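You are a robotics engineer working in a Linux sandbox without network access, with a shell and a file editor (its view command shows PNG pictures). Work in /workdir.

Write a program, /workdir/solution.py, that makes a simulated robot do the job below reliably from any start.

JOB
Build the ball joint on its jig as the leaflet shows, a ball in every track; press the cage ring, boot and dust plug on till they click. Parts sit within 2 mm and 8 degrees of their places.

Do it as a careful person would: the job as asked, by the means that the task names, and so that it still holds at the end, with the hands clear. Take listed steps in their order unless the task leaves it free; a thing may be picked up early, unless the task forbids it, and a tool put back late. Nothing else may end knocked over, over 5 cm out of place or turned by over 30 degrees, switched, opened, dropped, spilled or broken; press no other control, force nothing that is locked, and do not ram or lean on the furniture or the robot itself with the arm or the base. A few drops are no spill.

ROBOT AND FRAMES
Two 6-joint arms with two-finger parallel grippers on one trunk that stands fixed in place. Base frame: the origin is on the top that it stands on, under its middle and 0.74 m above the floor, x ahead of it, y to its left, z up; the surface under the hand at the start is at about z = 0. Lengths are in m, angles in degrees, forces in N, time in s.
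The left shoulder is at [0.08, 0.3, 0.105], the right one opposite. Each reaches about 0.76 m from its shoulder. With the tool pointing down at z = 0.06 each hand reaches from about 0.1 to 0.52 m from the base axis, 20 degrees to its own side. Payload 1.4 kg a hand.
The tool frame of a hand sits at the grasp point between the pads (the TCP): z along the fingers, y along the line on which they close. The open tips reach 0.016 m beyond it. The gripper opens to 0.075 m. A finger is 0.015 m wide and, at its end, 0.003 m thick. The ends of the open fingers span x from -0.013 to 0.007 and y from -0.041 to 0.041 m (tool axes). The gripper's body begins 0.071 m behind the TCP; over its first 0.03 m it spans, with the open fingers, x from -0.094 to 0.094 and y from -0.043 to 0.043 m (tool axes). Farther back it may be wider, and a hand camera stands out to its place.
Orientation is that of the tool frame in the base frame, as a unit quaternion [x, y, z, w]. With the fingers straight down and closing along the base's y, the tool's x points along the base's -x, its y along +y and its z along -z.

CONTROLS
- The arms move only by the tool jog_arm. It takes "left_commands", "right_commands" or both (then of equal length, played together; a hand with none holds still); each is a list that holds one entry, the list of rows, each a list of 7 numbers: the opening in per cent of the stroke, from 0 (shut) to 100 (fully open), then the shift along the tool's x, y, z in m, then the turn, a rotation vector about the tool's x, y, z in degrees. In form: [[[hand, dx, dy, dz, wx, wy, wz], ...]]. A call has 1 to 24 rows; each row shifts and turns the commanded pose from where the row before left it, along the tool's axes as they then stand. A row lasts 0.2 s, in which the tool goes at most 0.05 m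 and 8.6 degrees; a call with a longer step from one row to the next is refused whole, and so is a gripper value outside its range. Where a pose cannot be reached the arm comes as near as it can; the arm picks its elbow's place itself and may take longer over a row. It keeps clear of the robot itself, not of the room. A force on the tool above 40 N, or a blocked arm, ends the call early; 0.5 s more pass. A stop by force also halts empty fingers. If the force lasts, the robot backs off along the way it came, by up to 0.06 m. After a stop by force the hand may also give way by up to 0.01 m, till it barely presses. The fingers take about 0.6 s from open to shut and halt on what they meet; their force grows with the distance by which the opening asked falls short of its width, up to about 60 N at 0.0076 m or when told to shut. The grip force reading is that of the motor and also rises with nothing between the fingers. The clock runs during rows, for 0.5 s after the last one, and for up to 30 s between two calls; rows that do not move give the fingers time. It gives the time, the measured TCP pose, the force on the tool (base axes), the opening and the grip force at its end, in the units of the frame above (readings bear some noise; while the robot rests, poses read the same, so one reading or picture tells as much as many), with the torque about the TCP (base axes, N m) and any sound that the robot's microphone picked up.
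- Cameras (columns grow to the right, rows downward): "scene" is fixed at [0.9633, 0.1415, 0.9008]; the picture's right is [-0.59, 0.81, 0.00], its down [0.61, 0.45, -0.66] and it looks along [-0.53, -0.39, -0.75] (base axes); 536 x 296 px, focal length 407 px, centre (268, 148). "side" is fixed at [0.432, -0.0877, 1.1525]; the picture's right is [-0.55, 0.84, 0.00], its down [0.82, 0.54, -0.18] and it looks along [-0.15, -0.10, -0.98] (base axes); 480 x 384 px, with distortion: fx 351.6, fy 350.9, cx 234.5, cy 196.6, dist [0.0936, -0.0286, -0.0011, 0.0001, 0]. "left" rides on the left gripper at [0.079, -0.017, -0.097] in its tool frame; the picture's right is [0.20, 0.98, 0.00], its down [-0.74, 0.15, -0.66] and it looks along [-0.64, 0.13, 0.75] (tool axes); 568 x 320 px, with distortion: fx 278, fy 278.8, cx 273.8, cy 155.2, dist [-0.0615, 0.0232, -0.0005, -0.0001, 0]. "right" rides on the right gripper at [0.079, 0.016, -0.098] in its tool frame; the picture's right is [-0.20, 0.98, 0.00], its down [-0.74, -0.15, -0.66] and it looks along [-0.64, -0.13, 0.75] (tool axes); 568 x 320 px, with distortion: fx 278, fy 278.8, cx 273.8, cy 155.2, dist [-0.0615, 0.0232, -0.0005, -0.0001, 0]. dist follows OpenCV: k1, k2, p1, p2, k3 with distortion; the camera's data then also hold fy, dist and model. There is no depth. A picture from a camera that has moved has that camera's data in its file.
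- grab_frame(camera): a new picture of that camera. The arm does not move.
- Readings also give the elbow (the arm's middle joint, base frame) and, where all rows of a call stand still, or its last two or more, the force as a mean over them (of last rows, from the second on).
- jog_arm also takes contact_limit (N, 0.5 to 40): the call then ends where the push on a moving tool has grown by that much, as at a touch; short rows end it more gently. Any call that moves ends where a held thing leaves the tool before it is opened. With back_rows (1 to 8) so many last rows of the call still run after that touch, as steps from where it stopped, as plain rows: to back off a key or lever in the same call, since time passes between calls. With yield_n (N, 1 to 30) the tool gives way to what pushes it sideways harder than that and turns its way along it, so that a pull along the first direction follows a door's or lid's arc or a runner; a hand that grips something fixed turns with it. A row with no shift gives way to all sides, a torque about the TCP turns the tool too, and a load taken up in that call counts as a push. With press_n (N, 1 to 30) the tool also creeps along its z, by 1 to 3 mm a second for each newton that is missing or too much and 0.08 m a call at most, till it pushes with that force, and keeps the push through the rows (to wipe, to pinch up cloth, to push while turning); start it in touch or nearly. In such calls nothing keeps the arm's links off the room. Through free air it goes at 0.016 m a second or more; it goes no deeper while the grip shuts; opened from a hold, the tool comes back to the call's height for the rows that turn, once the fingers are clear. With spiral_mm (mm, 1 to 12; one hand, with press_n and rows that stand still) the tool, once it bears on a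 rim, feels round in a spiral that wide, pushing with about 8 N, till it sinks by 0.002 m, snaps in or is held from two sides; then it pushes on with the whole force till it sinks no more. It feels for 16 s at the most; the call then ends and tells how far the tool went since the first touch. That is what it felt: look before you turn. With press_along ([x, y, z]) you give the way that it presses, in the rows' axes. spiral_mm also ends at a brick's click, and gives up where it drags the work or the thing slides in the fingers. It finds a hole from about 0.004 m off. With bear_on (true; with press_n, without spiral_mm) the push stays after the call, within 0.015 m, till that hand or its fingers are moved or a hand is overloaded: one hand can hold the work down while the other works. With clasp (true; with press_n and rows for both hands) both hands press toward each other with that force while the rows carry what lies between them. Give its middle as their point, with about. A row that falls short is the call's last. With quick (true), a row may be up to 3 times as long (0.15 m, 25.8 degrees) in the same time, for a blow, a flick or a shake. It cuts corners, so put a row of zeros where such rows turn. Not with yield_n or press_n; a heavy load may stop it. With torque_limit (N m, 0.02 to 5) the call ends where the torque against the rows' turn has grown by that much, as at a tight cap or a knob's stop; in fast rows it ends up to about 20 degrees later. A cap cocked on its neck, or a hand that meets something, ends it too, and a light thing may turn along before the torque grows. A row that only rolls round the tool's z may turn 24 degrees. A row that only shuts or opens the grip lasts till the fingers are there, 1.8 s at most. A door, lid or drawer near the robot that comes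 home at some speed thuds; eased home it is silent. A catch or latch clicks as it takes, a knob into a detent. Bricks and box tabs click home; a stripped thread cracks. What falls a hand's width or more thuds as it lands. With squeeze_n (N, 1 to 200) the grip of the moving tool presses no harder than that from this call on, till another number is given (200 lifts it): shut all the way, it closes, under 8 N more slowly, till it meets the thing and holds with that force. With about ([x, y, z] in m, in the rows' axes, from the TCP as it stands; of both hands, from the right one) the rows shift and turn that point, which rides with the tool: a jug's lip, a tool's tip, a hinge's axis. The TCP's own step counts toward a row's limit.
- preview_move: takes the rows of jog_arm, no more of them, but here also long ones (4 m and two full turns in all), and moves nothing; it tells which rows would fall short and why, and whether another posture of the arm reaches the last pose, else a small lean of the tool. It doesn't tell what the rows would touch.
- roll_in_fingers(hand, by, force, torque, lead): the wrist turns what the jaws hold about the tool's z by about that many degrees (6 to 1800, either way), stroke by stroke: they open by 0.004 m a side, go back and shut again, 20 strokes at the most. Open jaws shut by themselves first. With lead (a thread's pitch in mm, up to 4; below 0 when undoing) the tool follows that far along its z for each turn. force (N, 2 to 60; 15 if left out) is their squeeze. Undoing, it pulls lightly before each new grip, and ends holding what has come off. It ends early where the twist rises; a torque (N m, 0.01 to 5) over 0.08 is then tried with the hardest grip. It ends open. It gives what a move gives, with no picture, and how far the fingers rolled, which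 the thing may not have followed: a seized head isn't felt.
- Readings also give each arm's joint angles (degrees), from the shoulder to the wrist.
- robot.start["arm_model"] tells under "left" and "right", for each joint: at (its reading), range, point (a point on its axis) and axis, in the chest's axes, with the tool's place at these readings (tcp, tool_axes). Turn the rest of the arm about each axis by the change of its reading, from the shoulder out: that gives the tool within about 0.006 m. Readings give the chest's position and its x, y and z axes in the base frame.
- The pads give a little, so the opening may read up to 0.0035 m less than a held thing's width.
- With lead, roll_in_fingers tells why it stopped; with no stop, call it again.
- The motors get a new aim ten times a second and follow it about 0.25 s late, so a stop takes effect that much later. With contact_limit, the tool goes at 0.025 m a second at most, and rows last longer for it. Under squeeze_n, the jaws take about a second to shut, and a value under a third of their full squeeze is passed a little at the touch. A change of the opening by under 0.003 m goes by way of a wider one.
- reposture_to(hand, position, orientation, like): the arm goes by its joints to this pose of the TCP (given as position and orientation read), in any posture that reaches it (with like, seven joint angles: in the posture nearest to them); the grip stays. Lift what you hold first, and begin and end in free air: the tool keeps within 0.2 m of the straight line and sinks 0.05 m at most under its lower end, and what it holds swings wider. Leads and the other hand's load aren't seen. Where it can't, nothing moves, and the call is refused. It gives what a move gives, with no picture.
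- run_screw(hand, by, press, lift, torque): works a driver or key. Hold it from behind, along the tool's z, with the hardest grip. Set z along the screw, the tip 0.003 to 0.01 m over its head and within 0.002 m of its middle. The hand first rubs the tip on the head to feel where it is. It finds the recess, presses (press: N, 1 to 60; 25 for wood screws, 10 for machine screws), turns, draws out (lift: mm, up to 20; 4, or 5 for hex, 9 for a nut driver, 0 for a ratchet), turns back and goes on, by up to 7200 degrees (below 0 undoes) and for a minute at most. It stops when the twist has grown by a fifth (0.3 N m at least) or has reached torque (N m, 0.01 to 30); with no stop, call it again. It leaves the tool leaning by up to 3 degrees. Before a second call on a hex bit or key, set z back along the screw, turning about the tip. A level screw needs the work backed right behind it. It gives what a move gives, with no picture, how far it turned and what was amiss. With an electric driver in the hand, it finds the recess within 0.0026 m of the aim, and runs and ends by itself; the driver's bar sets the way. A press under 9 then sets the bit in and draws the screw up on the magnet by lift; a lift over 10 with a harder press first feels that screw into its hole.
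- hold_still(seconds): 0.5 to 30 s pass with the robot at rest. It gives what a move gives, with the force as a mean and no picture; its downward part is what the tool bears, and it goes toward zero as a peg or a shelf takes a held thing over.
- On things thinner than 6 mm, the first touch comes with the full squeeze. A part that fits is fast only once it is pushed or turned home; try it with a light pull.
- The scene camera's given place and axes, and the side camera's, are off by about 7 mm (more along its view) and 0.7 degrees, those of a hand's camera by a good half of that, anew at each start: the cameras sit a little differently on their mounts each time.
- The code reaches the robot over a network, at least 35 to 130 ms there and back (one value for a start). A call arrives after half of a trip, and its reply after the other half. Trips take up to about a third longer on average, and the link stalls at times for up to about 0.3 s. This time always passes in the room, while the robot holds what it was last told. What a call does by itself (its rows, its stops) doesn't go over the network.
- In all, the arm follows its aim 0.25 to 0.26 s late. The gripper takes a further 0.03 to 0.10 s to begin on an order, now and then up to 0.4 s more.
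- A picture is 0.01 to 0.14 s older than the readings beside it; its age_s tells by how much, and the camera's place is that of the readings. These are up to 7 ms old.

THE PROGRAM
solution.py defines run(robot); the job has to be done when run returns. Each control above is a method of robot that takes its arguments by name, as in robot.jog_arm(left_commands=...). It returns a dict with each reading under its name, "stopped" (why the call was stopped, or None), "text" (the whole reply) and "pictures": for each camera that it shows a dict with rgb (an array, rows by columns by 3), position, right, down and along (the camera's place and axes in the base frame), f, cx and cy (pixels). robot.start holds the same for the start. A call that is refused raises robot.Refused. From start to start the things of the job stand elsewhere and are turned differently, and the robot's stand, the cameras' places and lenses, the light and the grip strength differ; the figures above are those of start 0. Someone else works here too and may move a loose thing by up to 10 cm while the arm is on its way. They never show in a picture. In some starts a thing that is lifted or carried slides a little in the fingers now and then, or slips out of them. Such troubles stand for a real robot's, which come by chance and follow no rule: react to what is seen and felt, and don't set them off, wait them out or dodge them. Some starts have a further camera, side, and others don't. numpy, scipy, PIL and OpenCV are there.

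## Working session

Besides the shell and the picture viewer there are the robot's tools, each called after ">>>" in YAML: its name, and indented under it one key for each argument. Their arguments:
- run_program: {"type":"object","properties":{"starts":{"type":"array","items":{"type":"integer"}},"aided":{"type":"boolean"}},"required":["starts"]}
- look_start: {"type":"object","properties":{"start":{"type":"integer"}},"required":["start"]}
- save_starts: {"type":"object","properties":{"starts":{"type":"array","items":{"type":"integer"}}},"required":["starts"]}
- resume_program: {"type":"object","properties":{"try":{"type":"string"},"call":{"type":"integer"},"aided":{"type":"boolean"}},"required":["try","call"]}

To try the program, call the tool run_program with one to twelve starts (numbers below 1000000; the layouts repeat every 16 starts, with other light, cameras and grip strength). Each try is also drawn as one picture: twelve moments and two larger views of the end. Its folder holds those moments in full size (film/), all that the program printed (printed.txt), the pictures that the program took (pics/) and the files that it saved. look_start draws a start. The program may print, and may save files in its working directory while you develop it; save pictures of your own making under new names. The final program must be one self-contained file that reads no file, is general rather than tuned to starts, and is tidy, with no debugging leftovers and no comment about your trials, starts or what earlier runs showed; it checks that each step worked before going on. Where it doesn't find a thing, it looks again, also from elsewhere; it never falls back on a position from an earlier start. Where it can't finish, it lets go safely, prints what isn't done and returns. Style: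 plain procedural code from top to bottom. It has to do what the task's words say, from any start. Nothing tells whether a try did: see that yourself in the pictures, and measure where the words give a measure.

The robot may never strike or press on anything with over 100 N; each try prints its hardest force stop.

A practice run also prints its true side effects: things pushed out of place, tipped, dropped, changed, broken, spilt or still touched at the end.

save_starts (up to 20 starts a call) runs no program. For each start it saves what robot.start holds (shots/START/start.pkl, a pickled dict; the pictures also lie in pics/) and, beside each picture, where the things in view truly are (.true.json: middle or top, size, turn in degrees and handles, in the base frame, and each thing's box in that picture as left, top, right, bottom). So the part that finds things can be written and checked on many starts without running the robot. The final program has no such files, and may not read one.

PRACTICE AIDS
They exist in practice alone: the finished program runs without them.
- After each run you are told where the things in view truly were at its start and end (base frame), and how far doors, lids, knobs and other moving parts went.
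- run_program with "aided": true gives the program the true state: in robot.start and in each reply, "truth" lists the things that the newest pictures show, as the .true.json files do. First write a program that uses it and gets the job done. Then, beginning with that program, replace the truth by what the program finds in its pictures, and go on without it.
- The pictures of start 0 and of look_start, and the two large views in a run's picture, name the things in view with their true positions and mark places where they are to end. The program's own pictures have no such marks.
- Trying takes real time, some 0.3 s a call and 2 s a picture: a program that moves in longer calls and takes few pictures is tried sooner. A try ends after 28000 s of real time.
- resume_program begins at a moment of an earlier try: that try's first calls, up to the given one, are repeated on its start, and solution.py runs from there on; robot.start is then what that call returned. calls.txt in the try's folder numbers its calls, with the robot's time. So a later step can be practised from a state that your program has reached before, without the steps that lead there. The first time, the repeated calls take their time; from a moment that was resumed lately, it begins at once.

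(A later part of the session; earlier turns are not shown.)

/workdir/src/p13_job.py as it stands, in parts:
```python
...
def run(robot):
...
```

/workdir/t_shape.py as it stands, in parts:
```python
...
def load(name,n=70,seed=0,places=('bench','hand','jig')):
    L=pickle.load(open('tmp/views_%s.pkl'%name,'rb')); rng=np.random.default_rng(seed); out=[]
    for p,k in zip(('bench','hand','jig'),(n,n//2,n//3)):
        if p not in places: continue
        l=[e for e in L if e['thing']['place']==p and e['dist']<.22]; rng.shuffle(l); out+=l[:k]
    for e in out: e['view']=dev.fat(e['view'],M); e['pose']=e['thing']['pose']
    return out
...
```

>>> run_program:
  starts: [160,161,162,163,164,165,166,167,168,169]
  aided: false

```text
start 160: the program ran to its end; ended at 643 s after 590 calls; force stops 0; side effects: none; picture: runs/034_start160/film.png
truly, at the start (base frame, m): outer race middle [0.179, -0.026, 0.013], turned -32.0 degrees; ball cage middle [0.103, 0.092, 0.009], turned 113.0 degrees; inner race middle [0.482, -0.084, 0.017], turned 26.0 degrees; steel ball middle [0.535, -0.151, 0.008], turned 123.0 degrees; steel ball middle [0.268, -0.021, 0.018], turned -158.0 degrees; steel ball middle [0.17, 0.059, 0.008], turned 82.0 degrees; steel ball middle [0.237, 0.082, 0.008], turned 37.0 degrees; cage ring middle [0.207, -0.194, 0.006], turned 121.0 degrees; rubber boot middle [0.454, 0.085, 0.035], turned -126.0 degrees; dust plug middle [0.386, -0.139, 0.015], turned -134.0 degrees; ball holder middle [0.565, -0.037, 0.005], turned 0.0 degrees; stepped jaw middle [0.719, 0.083, 0.012], turned 3.0 degrees; stepped jaw middle [0.719, 0.027, 0.012], turned -6.0 degrees; stepped jaw middle [0.719, -0.033, 0.012], turned 4.0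 degrees
truly, at the end (base frame, m): outer race middle [0.33, -0.017, 0.033], turned -60.0 degrees; ball cage middle [0.33, -0.017, 0.034], turned 60.0 degrees; inner race middle [0.33, -0.017, 0.042], turned 60.0 degrees; steel ball middle [0.344, -0.041, 0.036], turned 60.0 degrees; steel ball middle [0.344, 0.007, 0.036], turned 66.0 degrees; steel ball middle [0.316, -0.041, 0.036], turned 43.0 degrees; cage ring middle [0.33, -0.017, 0.05], turned 131.0 degrees; rubber boot middle [0.33, -0.017, 0.074], turned -161.0 degrees; dust plug middle [0.33, -0.016, 0.114], turned -115.0 degrees; roller middle [-0.112, -0.172, 0.016], turned 0.0 degrees
the ball joint is built

start 161: the program ran to its end; ended at 509 s after 494 calls; force stops 0; side effects: none; picture: runs/034_start161/film.png
truly, at the start (base frame, m): outer race middle [0.197, -0.002, 0.013], turned 140.0 degrees; ball cage middle [0.339, -0.053, 0.009], turned -164.0 degrees; inner race middle [0.441, -0.232, 0.017], turned -17.0 degrees; steel ball middle [0.44, -0.448, 0.008], turned 44.0 degrees; steel ball middle [0.369, -0.268, 0.008], turned -80.0 degrees; steel ball middle [0.241, -0.352, 0.008], turned 172.0 degrees; steel ball middle [0.35, -0.487, 0.008], turned -80.0 degrees; steel ball middle [0.393, -0.138, 0.008], turned 104.0 degrees; steel ball middle [0.194, -0.212, 0.008], turned -97.0 degrees; cage ring middle [0.469, -0.124, 0.006], turned -161.0 degrees; rubber boot middle [0.578, -0.293, 0.035], turned 130.0 degrees; dust plug middle [0.142, 0.058, 0.015], turned 128.0 degrees; ball holder middle [0.444, -0.355, 0.005], turned -45.0 degrees; stepped jaw middle [0.556, -0.461, 0.012], turned -41.0 degrees; stepped jaw middle [0.598, -0.418, 0.012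], turned -51.0 degrees; stepped jaw middle [0.638, -0.378, 0.012], turned -42.0 degrees
truly, at the end (base frame, m): outer race middle [0.292, -0.175, 0.033], turned 75.0 degrees; ball cage middle [0.292, -0.175, 0.034], turned -166.0 degrees; inner race middle [0.292, -0.175, 0.042], turned 15.0 degrees; steel ball middle [0.311, -0.194, 0.036], turned -92.0 degrees; steel ball middle [0.318, -0.168, 0.036], turned -165.0 degrees; steel ball middle [0.299, -0.149, 0.036], turned 20.0 degrees; steel ball middle [0.273, -0.155, 0.036], turned -147.0 degrees; steel ball middle [0.285, -0.202, 0.036], turned -139.0 degrees; cage ring middle [0.292, -0.175, 0.05], turned 179.0 degrees; rubber boot middle [0.292, -0.175, 0.074], turned 161.0 degrees; dust plug middle [0.292, -0.175, 0.113], turned 40.0 degrees; ball holder middle [0.444, -0.355, 0.005], turned -45.0 degrees; leaflet middle [0.538, 0.02, 0.133], turned -45.0 degrees; stepped jaw middle [0.556, -0.461, 0.012], turned -41.0 degrees; stepped jaw middle [0.598, -0.418, 0.012], turned -51.0 degrees; thumb nut middle [-0.065, 0.14, 0.007], turned -135.0 degrees
the ball joint is built

start 162: the program ran to its end; ended at 535 s after 481 calls; force stops 0; side effects: none; picture: runs/034_start162/film.png
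truly, at the start (base frame, m): outer race middle [0.179, 0.531, 0.013], turned 73.0 degrees; ball cage middle [0.16, 0.213, 0.009], turned -130.0 degrees; inner race middle [0.411, 0.57, 0.017], turned 141.0 degrees; steel ball middle [0.288, 0.12, 0.008], turned 92.0 degrees; steel ball middle [0.344, 0.342, 0.008], turned 113.0 degrees; steel ball middle [0.425, -0.1, 0.008], turned -112.0 degrees; steel ball middle [0.167, 0.084, 0.008], turned -171.0 degrees; steel ball middle [0.556, 0.029, 0.008], turned 111.0 degrees; steel ball middle [0.238, 0.299, 0.018], turned 31.0 degrees; cage ring middle [0.369, 0.136, 0.006], turned -82.0 degrees; rubber boot middle [0.393, 0.028, 0.035], turned -180.0 degrees; dust plug middle [0.136, 0.403, 0.015], turned -168.0 degrees; leaflet middle [0.569, 0.285, 0.133], turned -85.0 degrees; stepped jaw middle [0.383, -0.119, 0.012], turned -87.0 degrees; stepped jaw middle [0.327, -0.119, 0.012], turned -96.0 degrees; leaflet middle [0.617, -0.4, 0.133], turned -90.0 degrees
truly, at the end (base frame, m): outer race middle [0.283, 0.27, 0.033], turned 30.0 degrees; ball cage middle [0.283, 0.27, 0.034], turned 151.0 degrees; inner race middle [0.283, 0.27, 0.042], turned 90.0 degrees; steel ball middle [0.283, 0.297, 0.036], turned 34.0 degrees; steel ball middle [0.307, 0.256, 0.036], turned -89.0 degrees; steel ball middle [0.284, 0.242, 0.036], turned 26.0 degrees; steel ball middle [0.307, 0.283, 0.036], turned -67.0 degrees; cage ring middle [0.283, 0.27, 0.05], turned -72.0 degrees; rubber boot middle [0.283, 0.27, 0.074], turned -151.0 degrees; dust plug middle [0.283, 0.27, 0.114], turned -154.0 degrees; stepped jaw middle [0.383, -0.119, 0.012], turned -87.0 degrees; stepped jaw middle [0.327, -0.119, 0.012], turned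 -96.0 degrees; leaflet middle [0.617, -0.4, 0.133], turned -90.0 degrees; stepped jaw middle [0.267, -0.119, 0.012], turned -86.0 degrees; roller middle [0.128, 0.712, 0.016], turned -90.0 degrees; probe cradle middle [0.408, -0.552, 0.018], turned -87.0 degrees
trying again: the fingers missed the ball
trying again: the ball is not where it was seen
trying again: the ball is not where it was seen
the ball joint is built

start 163: the program ran to its end; ended at 521 s after 491 calls; force stops 0; side effects: none; picture: runs/034_start163/film.png
truly, at the start (base frame, m): outer race middle [0.121, 0.047, 0.013], turned 48.0 degrees; ball cage middle [-0.064, 0.092, 0.009], turned -119.0 degrees; inner race middle [0.051, 0.144, 0.017], turned -156.0 degrees; steel ball middle [0.493, 0.284, 0.008], turned 49.0 degrees; steel ball middle [0.187, 0.352, 0.008], turned 60.0 degrees; steel ball middle [0.433, 0.264, 0.008], turned 171.0 degrees; steel ball middle [0.269, 0.28, 0.008], turned 63.0 degrees; steel ball middle [0.491, 0.385, 0.008], turned -134.0 degrees; steel ball middle [0.334, 0.2, 0.008], turned 139.0 degrees; cage ring middle [0.284, 0.138, 0.006], turned -86.0 degrees; rubber boot middle [0.224, 0.442, 0.035], turned -84.0 degrees; dust plug middle [0.119, 0.389, 0.015], turned -60.0 degrees; ball holder middle [0.355, 0.373, 0.005], turned 45.0 degrees; stepped jaw middle [0.461, 0.485, 0.012], turned 49.0 degrees; stepped jaw middle [0.418, 0.527, 0.012], turned 39.0 degrees; stepped jaw middle [0.378, 0.567, 0.012], turned 48.0 degrees
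truly, at the end (base frame, m): outer race middle [0.175, 0.221, 0.033], turned -15.0 degrees; ball cage middle [0.174, 0.221, 0.034], turned 105.0 degrees; inner race middle [0.175, 0.221, 0.042], turned -76.0 degrees; steel ball middle [0.149, 0.229, 0.036], turned 20.0 degrees; steel ball middle [0.195, 0.241, 0.036], turned -28.0 degrees; steel ball middle [0.202, 0.214, 0.036], turned 121.0 degrees; steel ball middle [0.155, 0.202, 0.036], turned 88.0 degrees; steel ball middle [0.182, 0.195, 0.036], turned 95.0 degrees; cage ring middle [0.174, 0.221, 0.05], turned -42.0 degrees; rubber boot middle [0.175, 0.221, 0.074], turned -129.0 degrees; dust plug middle [0.174, 0.222, 0.114], turned -96.0 degrees; leaflet middle [0.014, 0.514, 0.133], turned 50.0 degrees; ball holder middle [0.355, 0.373, 0.005], turned 45.0 degrees; stepped jaw middle [0.378, 0.567, 0.012], turned 48.0 degrees; stepped jaw middle [0.418, 0.527, 0.012], turned 39.0 degrees; stepped jaw middle [0.461, 0.485, 0.012], turned 49.0 degrees
the ball joint is built

start 164: the program ran to its end; ended at 559 s after 546 calls; force stops 0; side effects: none; picture: runs/034_start164/film.png
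truly, at the start (base frame, m): outer race middle [0.098, -0.084, 0.013], turned -90.0 degrees; ball cage middle [0.139, 0.101, 0.009], turned 56.0 degrees; inner race middle [0.239, 0.03, 0.017], turned -27.0 degrees; steel ball middle [0.338, -0.2, 0.008], turned -160.0 degrees; steel ball middle [0.261, -0.231, 0.008], turned 9.0 degrees; steel ball middle [0.325, 0.013, 0.008], turned 35.0 degrees; steel ball middle [0.252, -0.145, 0.018], turned -10.0 degrees; steel ball middle [0.329, -0.041, 0.008], turned -176.0 degrees; steel ball middle [0.149, -0.269, 0.008], turned -2.0 degrees; cage ring middle [0.127, -0.207, 0.006], turned 52.0 degrees; rubber boot middle [0.457, -0.146, 0.035], turned -43.0 degrees; dust plug middle [-0.012, 0.099, 0.015], turned 140.0 degrees; ball holder middle [0.373, -0.284, 0.005], turned -45.0 degrees; stepped jaw middle [0.485, -0.39, 0.012], turned -41.0 degrees; stepped jaw middle [0.527, -0.347, 0.012], turned -51.0 degrees; stepped jaw middle [0.567, -0.308, 0.012], turned -42.0 degrees
truly, at the end (base frame, m): outer race middle [0.221, -0.104, 0.033], turned -105.0 degrees; ball cage middle [0.221, -0.104, 0.034], turned 75.0 degrees; inner race middle [0.221, -0.104, 0.042], turned -45.0 degrees; steel ball middle [0.201, -0.085, 0.036], turned 130.0 degrees; steel ball middle [0.194, -0.111, 0.036], turned 4.0 degrees; steel ball middle [0.228, -0.077, 0.036], turned -23.0 degrees; steel ball middle [0.241, -0.123, 0.036], turned 13.0 degrees; steel ball middle [0.214, -0.131, 0.036], turned 172.0 degrees; steel ball middle [0.248, -0.097, 0.036], turned 32.0 degrees; cage ring middle [0.221, -0.104, 0.05], turned 35.0 degrees; rubber boot middle [0.221, -0.104, 0.074], turned -13.0 degrees; dust plug middle [0.221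, -0.104, 0.113], turned 66.0 degrees; ball holder middle [0.373, -0.284, 0.005], turned -45.0 degrees; stepped jaw middle [0.485, -0.39, 0.012], turned -41.0 degrees; stepped jaw middle [0.527, -0.347, 0.012], turned -51.0 degrees
trying again: the right arm fell short
trying again: there is no clear way for the dust plug
the ball joint is built

start 165: the program ran to its end; ended at 459 s after 434 calls; force stops 0; side effects: none; picture: runs/034_start165/film.png
truly, at the start (base frame, m): outer race middle [0.397, 0.558, 0.013], turned -77.0 degrees; ball cage middle [0.188, 0.124, 0.009], turned 29.0 degrees; inner race middle [0.288, 0.402, 0.017], turned 172.0 degrees; steel ball middle [0.08, 0.111, 0.008], turned -24.0 degrees; steel ball middle [0.371, 0.116, 0.008], turned 30.0 degrees; steel ball middle [0.387, 0.231, 0.008], turned 133.0 degrees; steel ball middle [0.284, 0.015, 0.018], turned -59.0 degrees; steel ball middle [0.305, 0.161, 0.008], turned 97.0 degrees; steel ball middle [0.109, 0.022, 0.008], turned 80.0 degrees; cage ring middle [0.404, 0.302, 0.006], turned -19.0 degrees; rubber boot middle [0.415, 0.021, 0.035], turned 118.0 degrees; dust plug middle [0.201, 0.228, 0.015], turned 42.0 degrees; stepped jaw middle [0.383, -0.119, 0.012], turned -87.0 degrees; stepped jaw middle [0.327, -0.119, 0.012], turned -96.0 degrees; leaflet middle [0.617, -0.4, 0.133], turned -90.0 degrees; leaflet middle [0.612, 0.18, 0.133], turned -92.0 degrees
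truly, at the end (base frame, m): outer race middle [0.283, 0.27, 0.033], turned -90.0 degrees; ball cage middle [0.283, 0.27, 0.034], turned 30.0 degrees; inner race middle [0.283, 0.27, 0.042], turned 151.0 degrees; steel ball middle [0.259, 0.284, 0.036], turned 6.0 degrees; steel ball middle [0.283, 0.243, 0.036], turned 140.0 degrees; steel ball middle [0.26, 0.256, 0.036], turned -179.0 degrees; steel ball middle [0.307, 0.284, 0.036], turned -34.0 degrees; steel ball middle [0.283, 0.298, 0.036], turned 32.0 degrees; steel ball middle [0.307, 0.257, 0.036], turned 97.0 degrees; cage ring middle [0.283, 0.27, 0.05], turned -20.0 degrees; rubber boot middle [0.283, 0.27, 0.074], turned 148.0 degrees; dust plug middle [0.283, 0.27, 0.114], turned 126.0 degrees; stepped jaw middle [0.383, -0.119, 0.012], turned -87.0 degrees; stepped jaw middle [0.327, -0.119, 0.012], turned -96.0 degrees; leaflet middle [0.617, -0.4, 0.133], turned -90.0 degrees; stepped jaw middle [0.267, -0.119, 0.012], turned -86.0 degrees
the ball joint is built

start 166: the program ran to its end; ended at 591 s after 551 calls; force stops 0; side effects: none; picture: runs/034_start166/film.png
truly, at the start (base frame, m): outer race middle [0.22, 0.473, 0.013], turned 157.0 degrees; ball cage middle [0.429, 0.049, 0.009], turned 180.0 degrees; inner race middle [0.176, 0.129, 0.017], turned -66.0 degrees; steel ball middle [0.306, 0.12, 0.018], turned 99.0 degrees; steel ball middle [0.231, 0.188, 0.018], turned 39.0 degrees; steel ball middle [0.411, -0.165, 0.008], turned -121.0 degrees; steel ball middle [0.118, 0.128, 0.008], turned 133.0 degrees; steel ball middle [0.33, 0.2, 0.018], turned -14.0 degrees; steel ball middle [0.382, 0.108, 0.008], turned -16.0 degrees; cage ring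 middle [0.406, 0.164, 0.006], turned -88.0 degrees; rubber boot middle [0.323, 0.036, 0.035], turned 180.0 degrees; dust plug middle [0.316, 0.402, 0.015], turned -179.0 degrees; stepped jaw middle [0.383, -0.219, 0.012], turned -87.0 degrees; stepped jaw middle [0.327, -0.219, 0.012], turned -96.0 degrees; stepped jaw middle [0.267, -0.219, 0.012], turned -86.0 degrees; leaflet middle [0.59, 0.073, 0.133], turned -90.0 degrees
truly, at the end (base frame, m): outer race middle [0.283, 0.17, 0.033], turned 30.0 degrees; ball cage middle [0.283, 0.17, 0.034], turned 151.0 degrees; inner race middle [0.283, 0.17, 0.042], turned -90.0 degrees; steel ball middle [0.259, 0.157, 0.036], turned 174.0 degrees; steel ball middle [0.307, 0.184, 0.035], turned -63.0 degrees; steel ball middle [0.284, 0.143, 0.036], turned -103.0 degrees; steel ball middle [0.307, 0.157, 0.036], turned 164.0 degrees; steel ball middle [0.283, 0.197, 0.036], turned -168.0 degrees; steel ball middle [0.259, 0.184, 0.036], turned 10.0 degrees; cage ring middle [0.283, 0.17, 0.05], turned -146.0 degrees; rubber boot middle [0.283, 0.17, 0.074], turned -164.0 degrees; dust plug middle [0.283, 0.17, 0.113], turned 121.0 degrees; roller middle [0.128, 0.612, 0.016], turned -90.0 degrees; roller middle [0.128, 0.645, 0.016], turned -90.0 degrees; thumb nut middle [0.253, 0.645, 0.007], turned -180.0 degrees; setting ring middle [0.266, -0.67, 0.013], turned 180.0 degrees
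the ball joint is built

start 167: the program ran to its end; ended at 435 s after 436 calls; force stops 0; side effects: none; picture: runs/034_start167/film.png
truly, at the start (base frame, m): outer race middle [0.258, 0.452, 0.013], turned -5.0 degrees; ball cage middle [0.38, 0.516, 0.009], turned -9.0 degrees; inner race middle [0.404, 0.344, 0.017], turned 54.0 degrees; steel ball middle [0.449, 0.264, 0.008], turned -4.0 degrees; steel ball middle [0.418, 0.208, 0.008], turned 44.0 degrees; steel ball middle [0.138, 0.19, 0.008], turned -116.0 degrees; steel ball middle [0.191, 0.128, 0.008], turned -89.0 degrees; steel ball middle [0.146, -0.018, 0.008], turned 13.0 degrees; cage ring middle [0.13, 0.103, 0.006], turned 173.0 degrees; rubber boot middle [0.411, 0.018, 0.035], turned 155.0 degrees; dust plug middle [0.165, 0.242, 0.015], turned -37.0 degrees; stepped jaw middle [0.383, -0.119, 0.012], turned -87.0 degrees; stepped jaw middle [0.327, -0.119, 0.012], turned -96.0 degrees; leaflet middle [0.617, -0.4, 0.133], turned -90.0 degrees; leaflet middle [0.596, 0.145, 0.133], turned -93.0 degrees; stepped jaw middle [0.267, -0.119, 0.012], turned -86.0 degrees
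truly, at the end (base frame, m): outer race middle [0.283, 0.27, 0.033], turned -30.0 degrees; ball cage middle [0.283, 0.27, 0.034], turned -90.0 degrees; inner race middle [0.283, 0.27, 0.042], turned 30.0 degrees; steel ball middle [0.283, 0.297, 0.036], turned 28.0 degrees; steel ball middle [0.259, 0.284, 0.036], turned -129.0 degrees; steel ball middle [0.307, 0.283, 0.036], turned 2.0 degrees; steel ball middle [0.307, 0.256, 0.036], turned 40.0 degrees; cage ring middle [0.283, 0.27, 0.05], turned -127.0 degrees; rubber boot middle [0.283, 0.27, 0.074], turned 170.0 degrees; dust plug middle [0.283, 0.27, 0.113], turned -66.0 degrees; stepped jaw middle [0.383, -0.119, 0.012], turned -87.0 degrees; stepped jaw middle [0.327, -0.119, 0.012], turned -96.0 degrees; leaflet middle [0.617, -0.4, 0.133], turned -90.0 degrees; stepped jaw middle [0.267, -0.119, 0.012], turned -86.0 degrees; roller middle [0.128, 0.712, 0.016], turned -90.0 degrees; probe cradle middle [0.408, -0.552, 0.018], turned -87.0 degrees
the ball joint is built

start 168: the program ran to its end; ended at 903 s after 792 calls; force stops 0; side effects: none; picture: runs/034_start168/film.png
truly, at the start (base frame, m): outer race middle [0.383, -0.222, 0.013], turned 5.0 degrees; ball cage middle [0.339, 0.08, 0.009], turned 68.0 degrees; inner race middle [0.124, 0.037, 0.017], turned -96.0 degrees; steel ball middle [0.192, 0.144, 0.008], turned 162.0 degrees; steel ball middle [0.575, -0.237, 0.008], turned 51.0 degrees; steel ball middle [0.483, -0.097, 0.008], turned -9.0 degrees; steel ball middle [0.472, 0.0, 0.008], turned 78.0 degrees; steel ball middle [0.639, -0.027, 0.008], turned 162.0 degrees; steel ball middle [0.43, 0.007, 0.008], turned 80.0 degrees; cage ring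 middle [0.197, -0.128, 0.006], turned 165.0 degrees; rubber boot middle [0.548, 0.096, 0.035], turned -135.0 degrees; dust plug middle [0.231, -0.039, 0.015], turned -112.0 degrees; leaflet middle [0.463, 0.321, 0.133], turned -9.0 degrees; ball holder middle [0.565, -0.037, 0.005], turned 0.0 degrees; stepped jaw middle [0.719, 0.083, 0.012], turned 3.0 degrees; stepped jaw middle [0.719, 0.027, 0.012], turned -6.0 degrees
truly, at the end (base frame, m): outer race middle [0.33, -0.017, 0.033], turned 60.0 degrees; ball cage middle [0.33, -0.017, 0.034], turned 59.0 degrees; inner race middle [0.33, -0.017, 0.042], turned -120.0 degrees; steel ball middle [0.357, -0.017, 0.036], turned 96.0 degrees; steel ball middle [0.316, 0.007, 0.036], turned -8.0 degrees; steel ball middle [0.344, -0.041, 0.036], turned 88.0 degrees; steel ball middle [0.303, -0.017, 0.036], turned 0.0 degrees; steel ball middle [0.344, 0.007, 0.036], turned -157.0 degrees; steel ball middle [0.316, -0.041, 0.036], turned 129.0 degrees; cage ring middle [0.33, -0.017, 0.05], turned 151.0 degrees; rubber boot middle [0.33, -0.017, 0.074], turned -165.0 degrees; dust plug middle [0.33, -0.017, 0.113], turned -95.0 degrees; leaflet middle [0.463, 0.321, 0.133], turned -9.0 degrees; roller middle [-0.112, -0.172, 0.016], turned 0.0 degrees
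the ball is not in its place
trying again: the right arm was stopped (stopped in row 2 (right hand): the held thing left the tool; the commanded pose is now the measured one)
the cage ring is not in its place
trying again: the boot did not click
trying again: the boot did not click
trying again: the boot did not click
trying again: the left hand has come down on something
the ball joint is built

start 169: the program ran to its end; ended at 444 s after 439 calls; force stops 0; side effects: none; picture: runs/034_start169/film.png
truly, at the start (base frame, m): outer race middle [0.353, 0.367, 0.013], turned 141.0 degrees; ball cage middle [0.211, 0.038, 0.009], turned 168.0 degrees; inner race middle [0.165, 0.448, 0.017], turned -77.0 degrees; steel ball middle [0.133, 0.03, 0.008], turned 136.0 degrees; steel ball middle [0.322, 0.036, 0.008], turned 42.0 degrees; steel ball middle [0.233, 0.282, 0.008], turned 93.0 degrees; steel ball middle [0.183, -0.106, 0.008], turned 89.0 degrees; steel ball middle [0.45, 0.237, 0.008], turned 177.0 degrees; steel ball middle [0.178, 0.16, 0.008], turned 72.0 degrees; cage ring middle [0.377, 0.204, 0.006], turned -33.0 degrees; rubber boot middle [0.456, 0.011, 0.035], turned -78.0 degrees; dust plug middle [0.155, 0.209, 0.015], turned -74.0 degrees; stepped jaw middle [0.383, -0.219, 0.012], turned -87.0 degrees; stepped jaw middle [0.327, -0.219, 0.012], turned -96.0 degrees; stepped jaw middle [0.267, -0.219, 0.012], turned -86.0 degrees; leaflet middle [0.629, 0.141, 0.133], turned -91.0 degrees
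truly, at the end (base frame, m): outer race middle [0.283, 0.17, 0.033], turned 90.0 degrees; ball cage middle [0.283, 0.171, 0.034], turned -150.0 degrees; inner race middle [0.283, 0.17, 0.042], turned 151.0 degrees; steel ball middle [0.307, 0.184, 0.036], turned -91.0 degrees; steel ball middle [0.259, 0.156, 0.036], turned 123.0 degrees; steel ball middle [0.283, 0.197, 0.036], turned -20.0 degrees; steel ball middle [0.282, 0.142, 0.036], turned 117.0 degrees; steel ball middle [0.307, 0.156, 0.036], turned -136.0 degrees; steel ball middle [0.259, 0.184, 0.036], turned 112.0 degrees; cage ring middle [0.283, 0.171, 0.05], turned -92.0 degrees; rubber boot middle [0.283, 0.17, 0.074], turned -78.0 degrees; dust plug middle [0.283, 0.17, 0.113], turned -104.0 degrees; roller middle [0.128, 0.612, 0.016], turned -90.0 degrees; roller middle [0.128, 0.645, 0.016], turned -90.0 degrees; thumb nut middle [0.253, 0.645, 0.007], turned -180.0 degrees; roller middle [0.128, 0.678, 0.016], turned -90.0 degrees
trying again: the ball cage is not where it was seen
the ball joint is built
```

```bash
cd /workdir && cat balls.py && python3 balls.py 034_start160,0.33,-0.017,0.62,0.88 034_start161,0.292,-0.175,0.62,0.88 034_start162,0.283,0.27,0.62,0.88 034_start163,0.175,0.221,0.62,0.88 034_start167,0.283,0.27,0.62,0.88
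```

```text
"""balls.py RUN_start x y [from to]: crops round the jig from the program's own pictures"""
import sys,glob,json,cv2,numpy as np
out=[]
for arg in sys.argv[1:]:
    run,x,y,a,b=arg.split(','); P=np.array([float(x),float(y),0.04]); fs=sorted(glob.glob('/workdir/runs/%s/pics/*.png'%run),key=lambda f:int(f.split('/')[-1].split('_')[0]))
    row=[]
    for f in fs[int(len(fs)*float(a)):int(len(fs)*float(b))]:
        c=json.load(open(f[:-3]+'json')); c=c.get('camera',c) if isinstance(c.get('camera'),dict) else c
        d=P-np.array(c['position']); z=d@c['along']
        if z<0.05 or z>0.3: continue
        u,v=c['cx']+c['f']*(d@c['right'])/z,c['cy']+c['f']*(d@c['down'])/z; r=c['f']*0.055/z
        im=cv2.imread(f)
        if not(r*.6<u<im.shape[1]-r*.6 and r*.6<v<im.shape[0]-r*.6): continue
        t=cv2.warpAffine(im,np.float32([[100/r,0,100-u*100/r],[0,100/r,100-v*100/r]]),(200,200),flags=cv2.INTER_CUBIC)
        cv2.putText(t,run[-3:]+':'+f.split('/')[-1].split('_')[0],(2,12),0,.45,(0,255,255),1); row.append(t)
    row=[row[i] for i in np.linspace(0,len(row)-1,6).round().astype(int)] if row else [np.zeros((200,200,3),np.uint8)]*6
    out.append(np.hstack(row))
cv2.imwrite('/workdir/tmp/m1.png',np.vstack(out))
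```

View /workdir/tmp/m1.png

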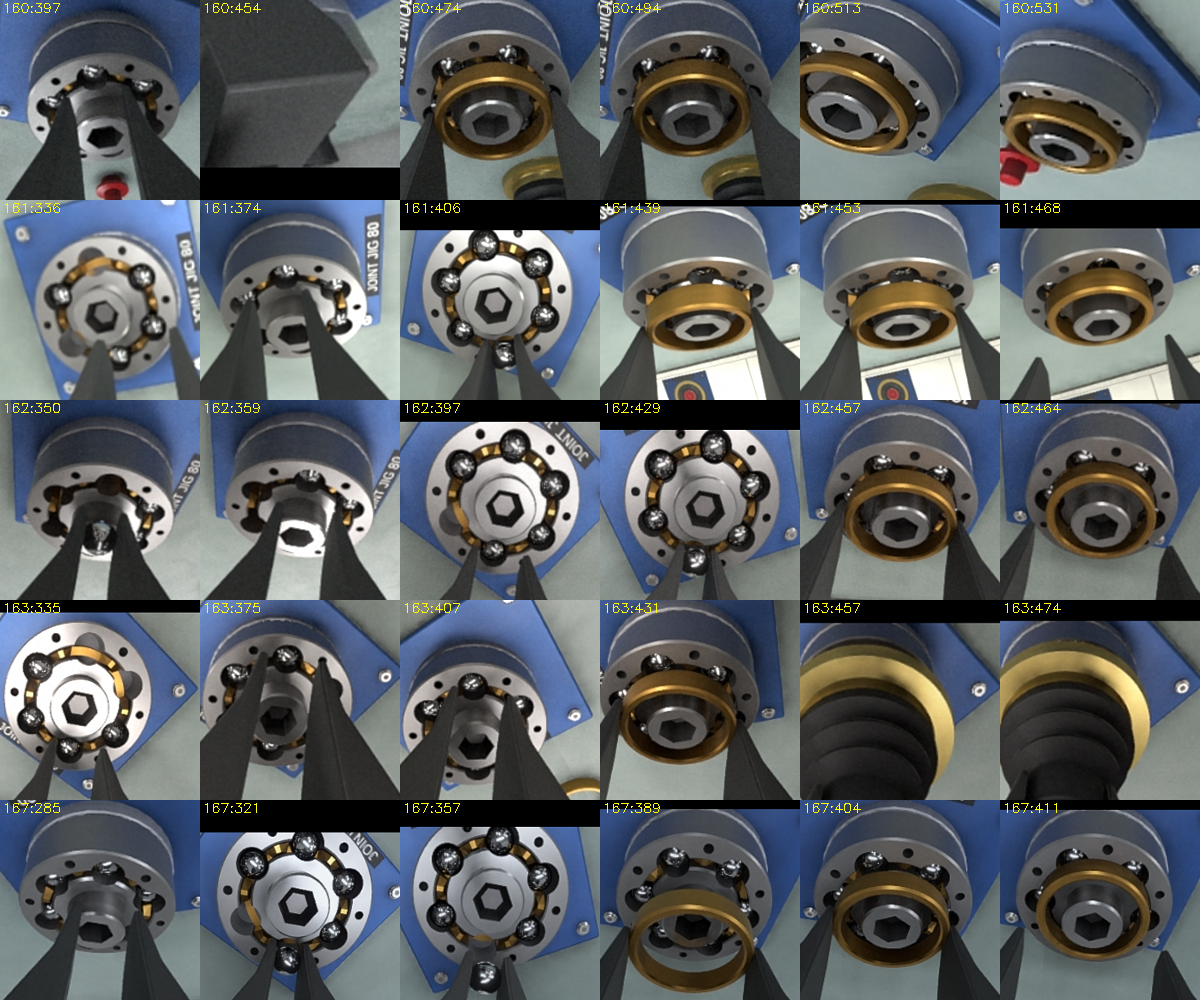

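```bash
cd /workdir && python3 balls.py 034_start160,0.33,-0.017,0.60,0.70 034_start160,0.33,-0.017,0.70,0.80 034_start163,0.175,0.221,0.70,0.78 034_start163,0.175,0.221,0.78,0.86 034_start167,0.283,0.27,0.76,0.84
```

```text
(no output)
```

View /workdir/tmp/m1.png

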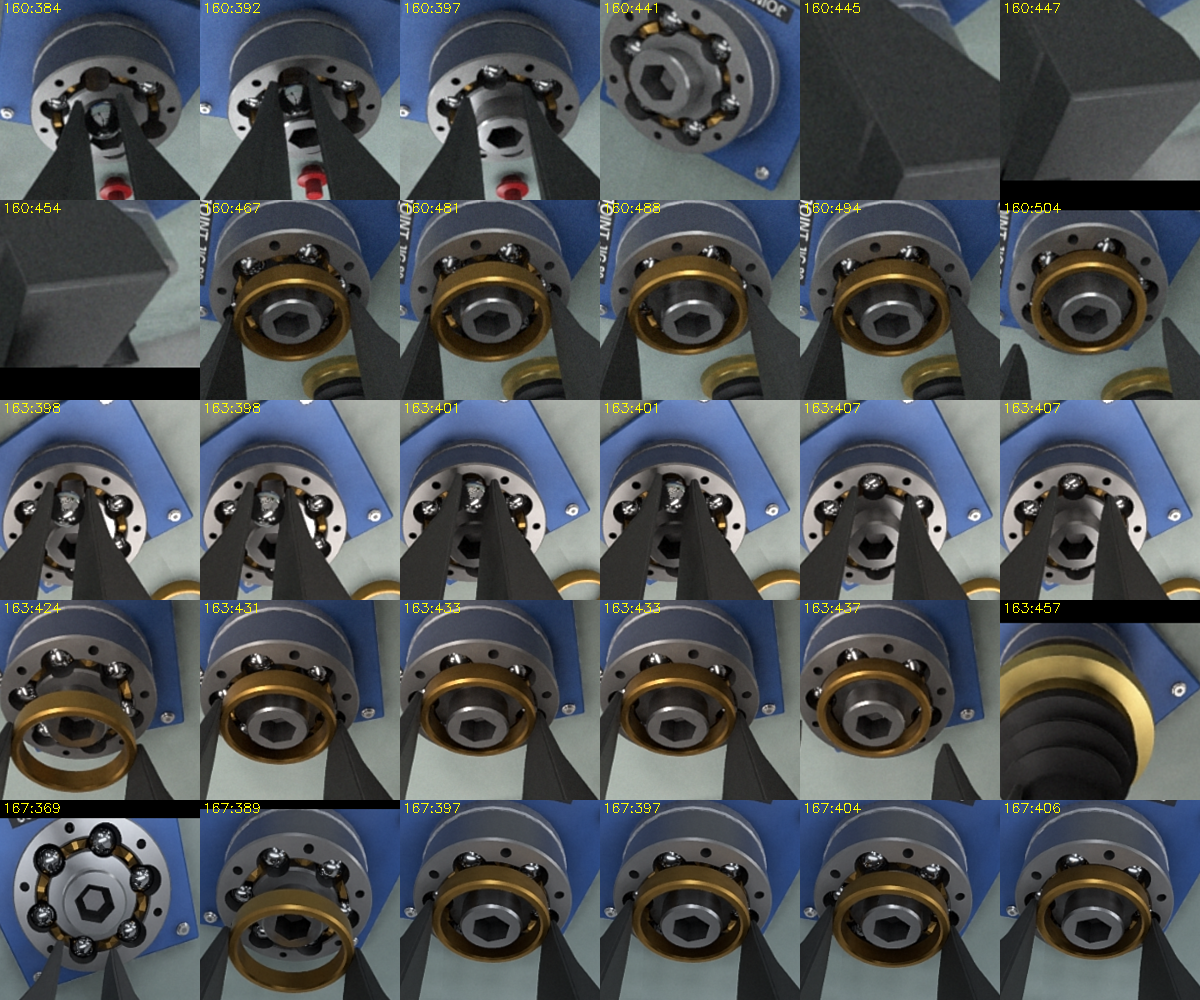

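```bash
cd /workdir && cat > tracks.py <<'E'
"""tracks.py RUN_start,x,y,yaw,pic,pic... : mark the six tracks (angle in base frame) in the program's own pictures"""
import sys,glob,json,cv2,numpy as np
out=[]
for arg in sys.argv[1:]:
    run,x,y,yaw,*ids=arg.split(','); P=np.array([float(x),float(y),0.04])
    for i in ids:
        f=glob.glob('/workdir/runs/%s/pics/%03d_*.png'%(run,int(i)))[0]
        c=json.load(open(f[:-3]+'json')); c=c.get('camera',c) if isinstance(c.get('camera'),dict) else c
        def px(p):
            d=p-np.array(c['position']); z=d@c['along']; return np.array([c['cx']+c['f']*(d@c['right'])/z,c['cy']+c['f']*(d@c['down'])/z]),z
        (u,v),z=px(P); r=c['f']*0.065/z; im=cv2.imread(f)
        t=cv2.warpAffine(im,np.float32([[200/r,0,200-u*200/r],[0,200/r,200-v*200/r]]),(400,400),flags=cv2.INTER_CUBIC)
        for k in range(6):
            a=(float(yaw)+30+60*k+180)%360-180
            q,_=px(P+[0.05*np.cos(np.radians(a)),0.05*np.sin(np.radians(a)),0]); q=(q-[u,v])*200/r+200
            cv2.putText(t,'%d'%a,(int(q[0])-12,int(q[1])),0,.5,(0,255,0),2)
        cv2.putText(t,run[-3:]+':'+i,(2,12),0,.45,(0,255,255),1); out.append(t)
while len(out)%3: out.append(out[0]*0)
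cv2.imwrite('/workdir/tmp/m1.png',np.vstack([np.hstack(out[i:i+3]) for i in range(0,len(out),3)]))
E
ls runs/034_start160/pics | grep png | sed -n '/^4[0-6]/p' | tr '\n' ' '; python3 tracks.py 034_start160,0.33,-0.017,30,441,467 034_start163,0.175,0.221,-45,424
```

```text
404_right.png 406_right.png 414_right.png 422_right.png 428_right.png 431_right.png 436_right.png 441_right.png 445_right.png 447_right.png 449_right.png 454_right.png 458_right.png 467_right.png 
```

View /workdir/tmp/m1.png

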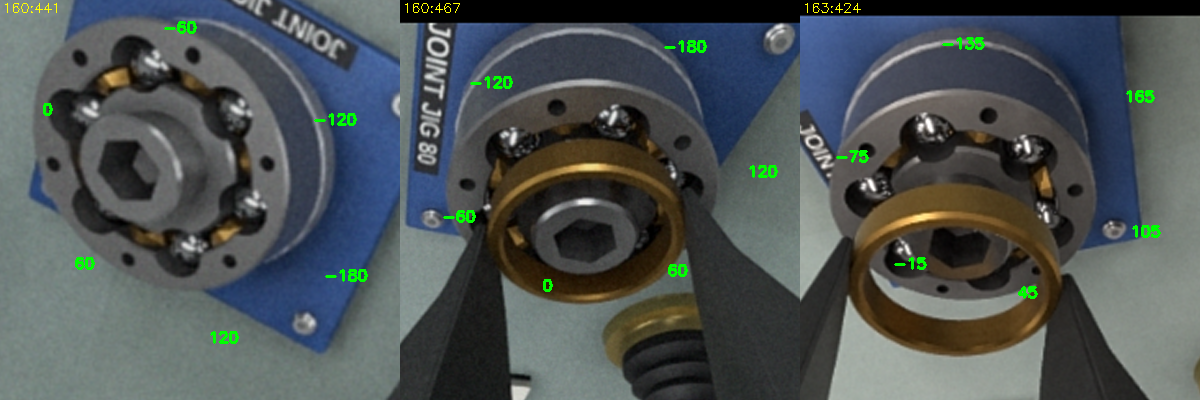

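```bash
cd /workdir; cat runs/034_start168/printed.txt; grep -n -i "snap\|click\|thud\|stopped" runs/034_start168/calls.txt | cut -c1-200 | head -20; sed -n 600,612p runs/034_start168/calls.txt | cut -c1-220; ls runs/034_start168/pics | grep png | tr '\n' ' ' | tail -c 900
```

```text
the ball is not in its place
trying again: the right arm was stopped (stopped in row 2 (right hand): the held thing left the tool; the commanded pose is now the measured one)
the cage ring is not in its place
trying again: the boot did not click
trying again: the boot did not click
trying again: the boot did not click
trying again: the left hand has come down on something
the ball joint is built
600 689.8 s jog_arm
601 691.3 s jog_arm
602 692.3 s jog_arm
603 692.4 s grab_frame
604 693.8 s jog_arm
605 695.4 s jog_arm
606 695.6 s preview_move
607 696.4 s jog_arm
608 696.5 s grab_frame
609 698.1 s jog_arm
610 698.9 s jog_arm
611 699.7 s jog_arm
612 700.5 s jog_arm
g 512_left.png 517_left.png 522_left.png 531_right.png 533_right.png 535_right.png 538_right.png 545_right.png 550_right.png 552_right.png 554_right.png 557_right.png 561_right.png 569_right.png 574_right.png 576_right.png 582_right.png 591_left.png 593_left.png 595_left.png 601_left.png 607_left.png 618_left.png 625_left.png 631_left.png 638_left.png 640_left.png 645_left.png 649_left.png 653_left.png 658_left.png 665_left.png 670_left.png 672_left.png 677_left.png 681_left.png 685_left.png 690_left.png 693_left.png 700_left.png 707_left.png 710_left.png 714_left.png 718_left.png 722_left.png 736_left.png 738_left.png 740_left.png 746_left.png 752_left.png 759_left.png 766_left.png 773_left.png 780_left.png 783_left.png 787_left.png 792_left.png 797_left.png 799_left.png 801_left.png 804_left.png 809_left.png 819_left.png 827_left.png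 834_left.png 836_left.png 839_left.png 845_left.png 
```

```bash
cd /workdir && cat > mont.py <<'E'
"""mont.py RUN_start id id ...: the program's own pictures, 4 a row"""
import sys,glob,cv2,numpy as np
run=sys.argv[1]; out=[]
for i in sys.argv[2:]:
    f=glob.glob('/workdir/runs/%s/pics/%03d_*.png'%(run,int(i)))[0]
    t=cv2.resize(cv2.imread(f),(398,224),interpolation=cv2.INTER_AREA); cv2.putText(t,f.split('/')[-1][:-4],(2,12),0,.45,(0,255,255),1); out.append(t)
while len(out)%4: out.append(out[0]*0)
cv2.imwrite('/workdir/tmp/m1.png',np.vstack([np.hstack(out[i:i+4]) for i in range(0,len(out),4)]))
E
python3 mont.py 034_start168 601 607 618 625 631 638 640 649 658 665 672 685 700 710 722 736 746 759 773 780 787 792 799 804
```

```text
(no output)
```

View /workdir/tmp/m1.png

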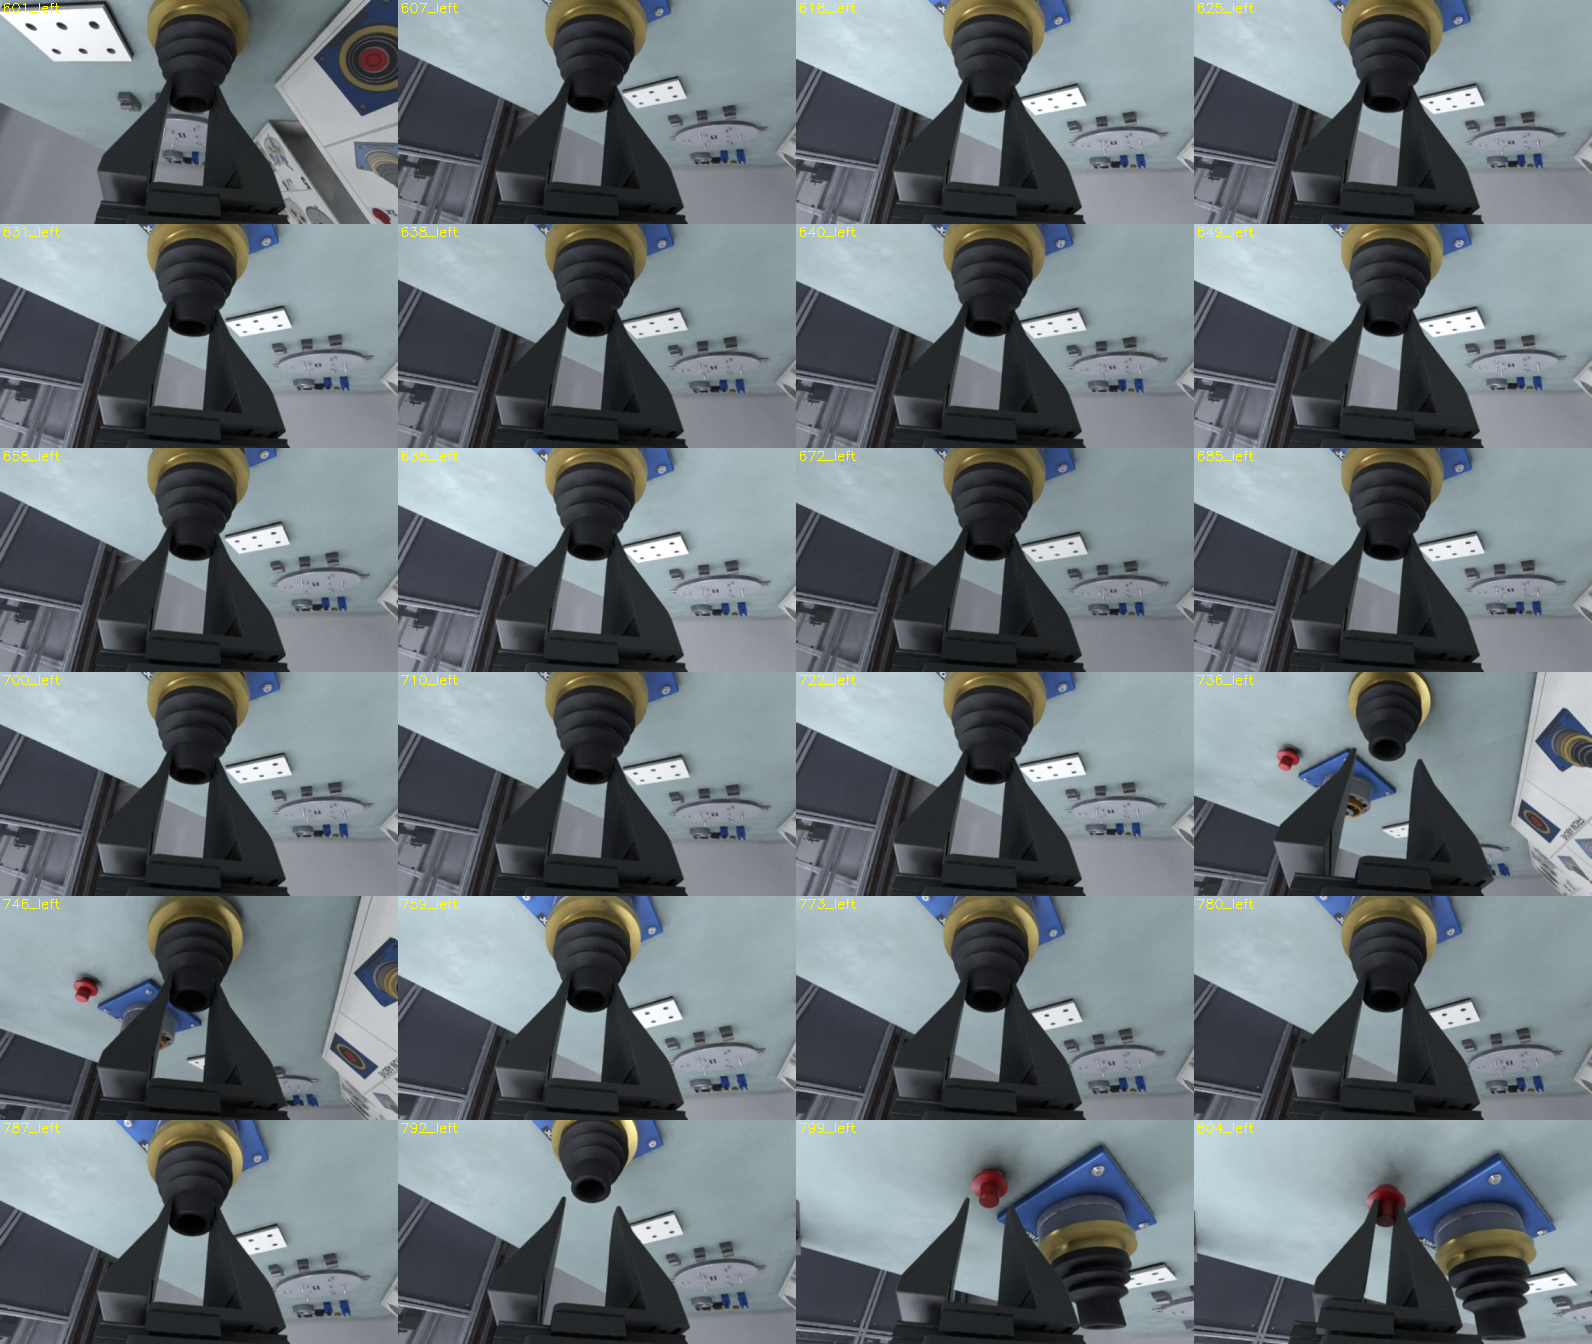

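```bash
cd /workdir && cat seatstat.py; ls runs | wc -l; du -sh runs; df -h /workdir | tail -1; for d in runs/0{19,20,22,23,25,27,31,33,34}_*; do f=$d/printed.txt; [ -f $d/out.txt ] && f=$d/out.txt; grep -h "trying again\|not in its place\|stopped:" $f | sed "s/(stopped in row.*//; s/left\|right/X/" | cut -c1-70; done | sed 's/^[0-9. ]*//' | sort | uniq -c | sort -rn | head -50
```

```text
import sys,glob,re,collections
for kind in ('outer race','ball cage','inner race','cage ring','boot','dust plug'):
    out=[]
    for r in sys.argv[1:]:
      for d in sorted(glob.glob('/workdir/runs/%s_*'%r)):
        t=open(d+'/out.txt').read()
        m=re.search(r'SNAP \d+ %s clock(.*?)(SNAP|$)'%kind,t,re.S)
        if not m: continue
        seq=''.join('o' if ' off [' in l else 'D' if ' down [' in l else 'p' if ' press ' in l else '!' if l.startswith('trying') else '' for l in m.group(1).split('\n'))
        out.append(seq if seq.count('D')==1 and '!' not in seq else '%s<%s>'%(seq,d.split('/')[-1].replace('_start','/')))
    print(kind,' '.join(out))
143
28G	runs
/dev/vda        252G   33G   49G  40% /
     45 trying again: the ball is not where it was seen
     14 trying again: the fingers missed the ball
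     14 trying again: the boot is not where it was seen
     10 trying again: the X arm was stopped 
      9 trying again: the X arm fell short
      8 trying again: the jig cannot be made out
      7 trying again: the fingers did not get down round the ball
      6 the inner race is not in its place
      5 trying again: the inner race is not where it was seen
      4 trying again: the hand cannot get to the dust plug
      4 trying again: the boot does not go in
      4 trying again: the boot did not click
      4 trying again: the ball cage is not where it was seen
      3 trying again: the outer race is not where it was seen
      3 trying again: the X hand has come down on something
      3 trying again: the X arm was stopped (out of reach)
      2 trying again: the dust plug is not where it was seen
      2 trying again: the ball is not between the fingers
      2 the cage ring is not in its place
      1 trying again: there is no clear way for the dust plug
      1 trying again: the outer race is not between the fingers
      1 trying again: the inner race is not between the fingers
      1 trying again: the inner race cannot be made out in the fingers
      1 trying again: the dust plug did not click
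      1 the outer race is not in its place
      1 the boot is not in its place
      1 the ball is not in its place
      1 the ball cage is not in its place
```

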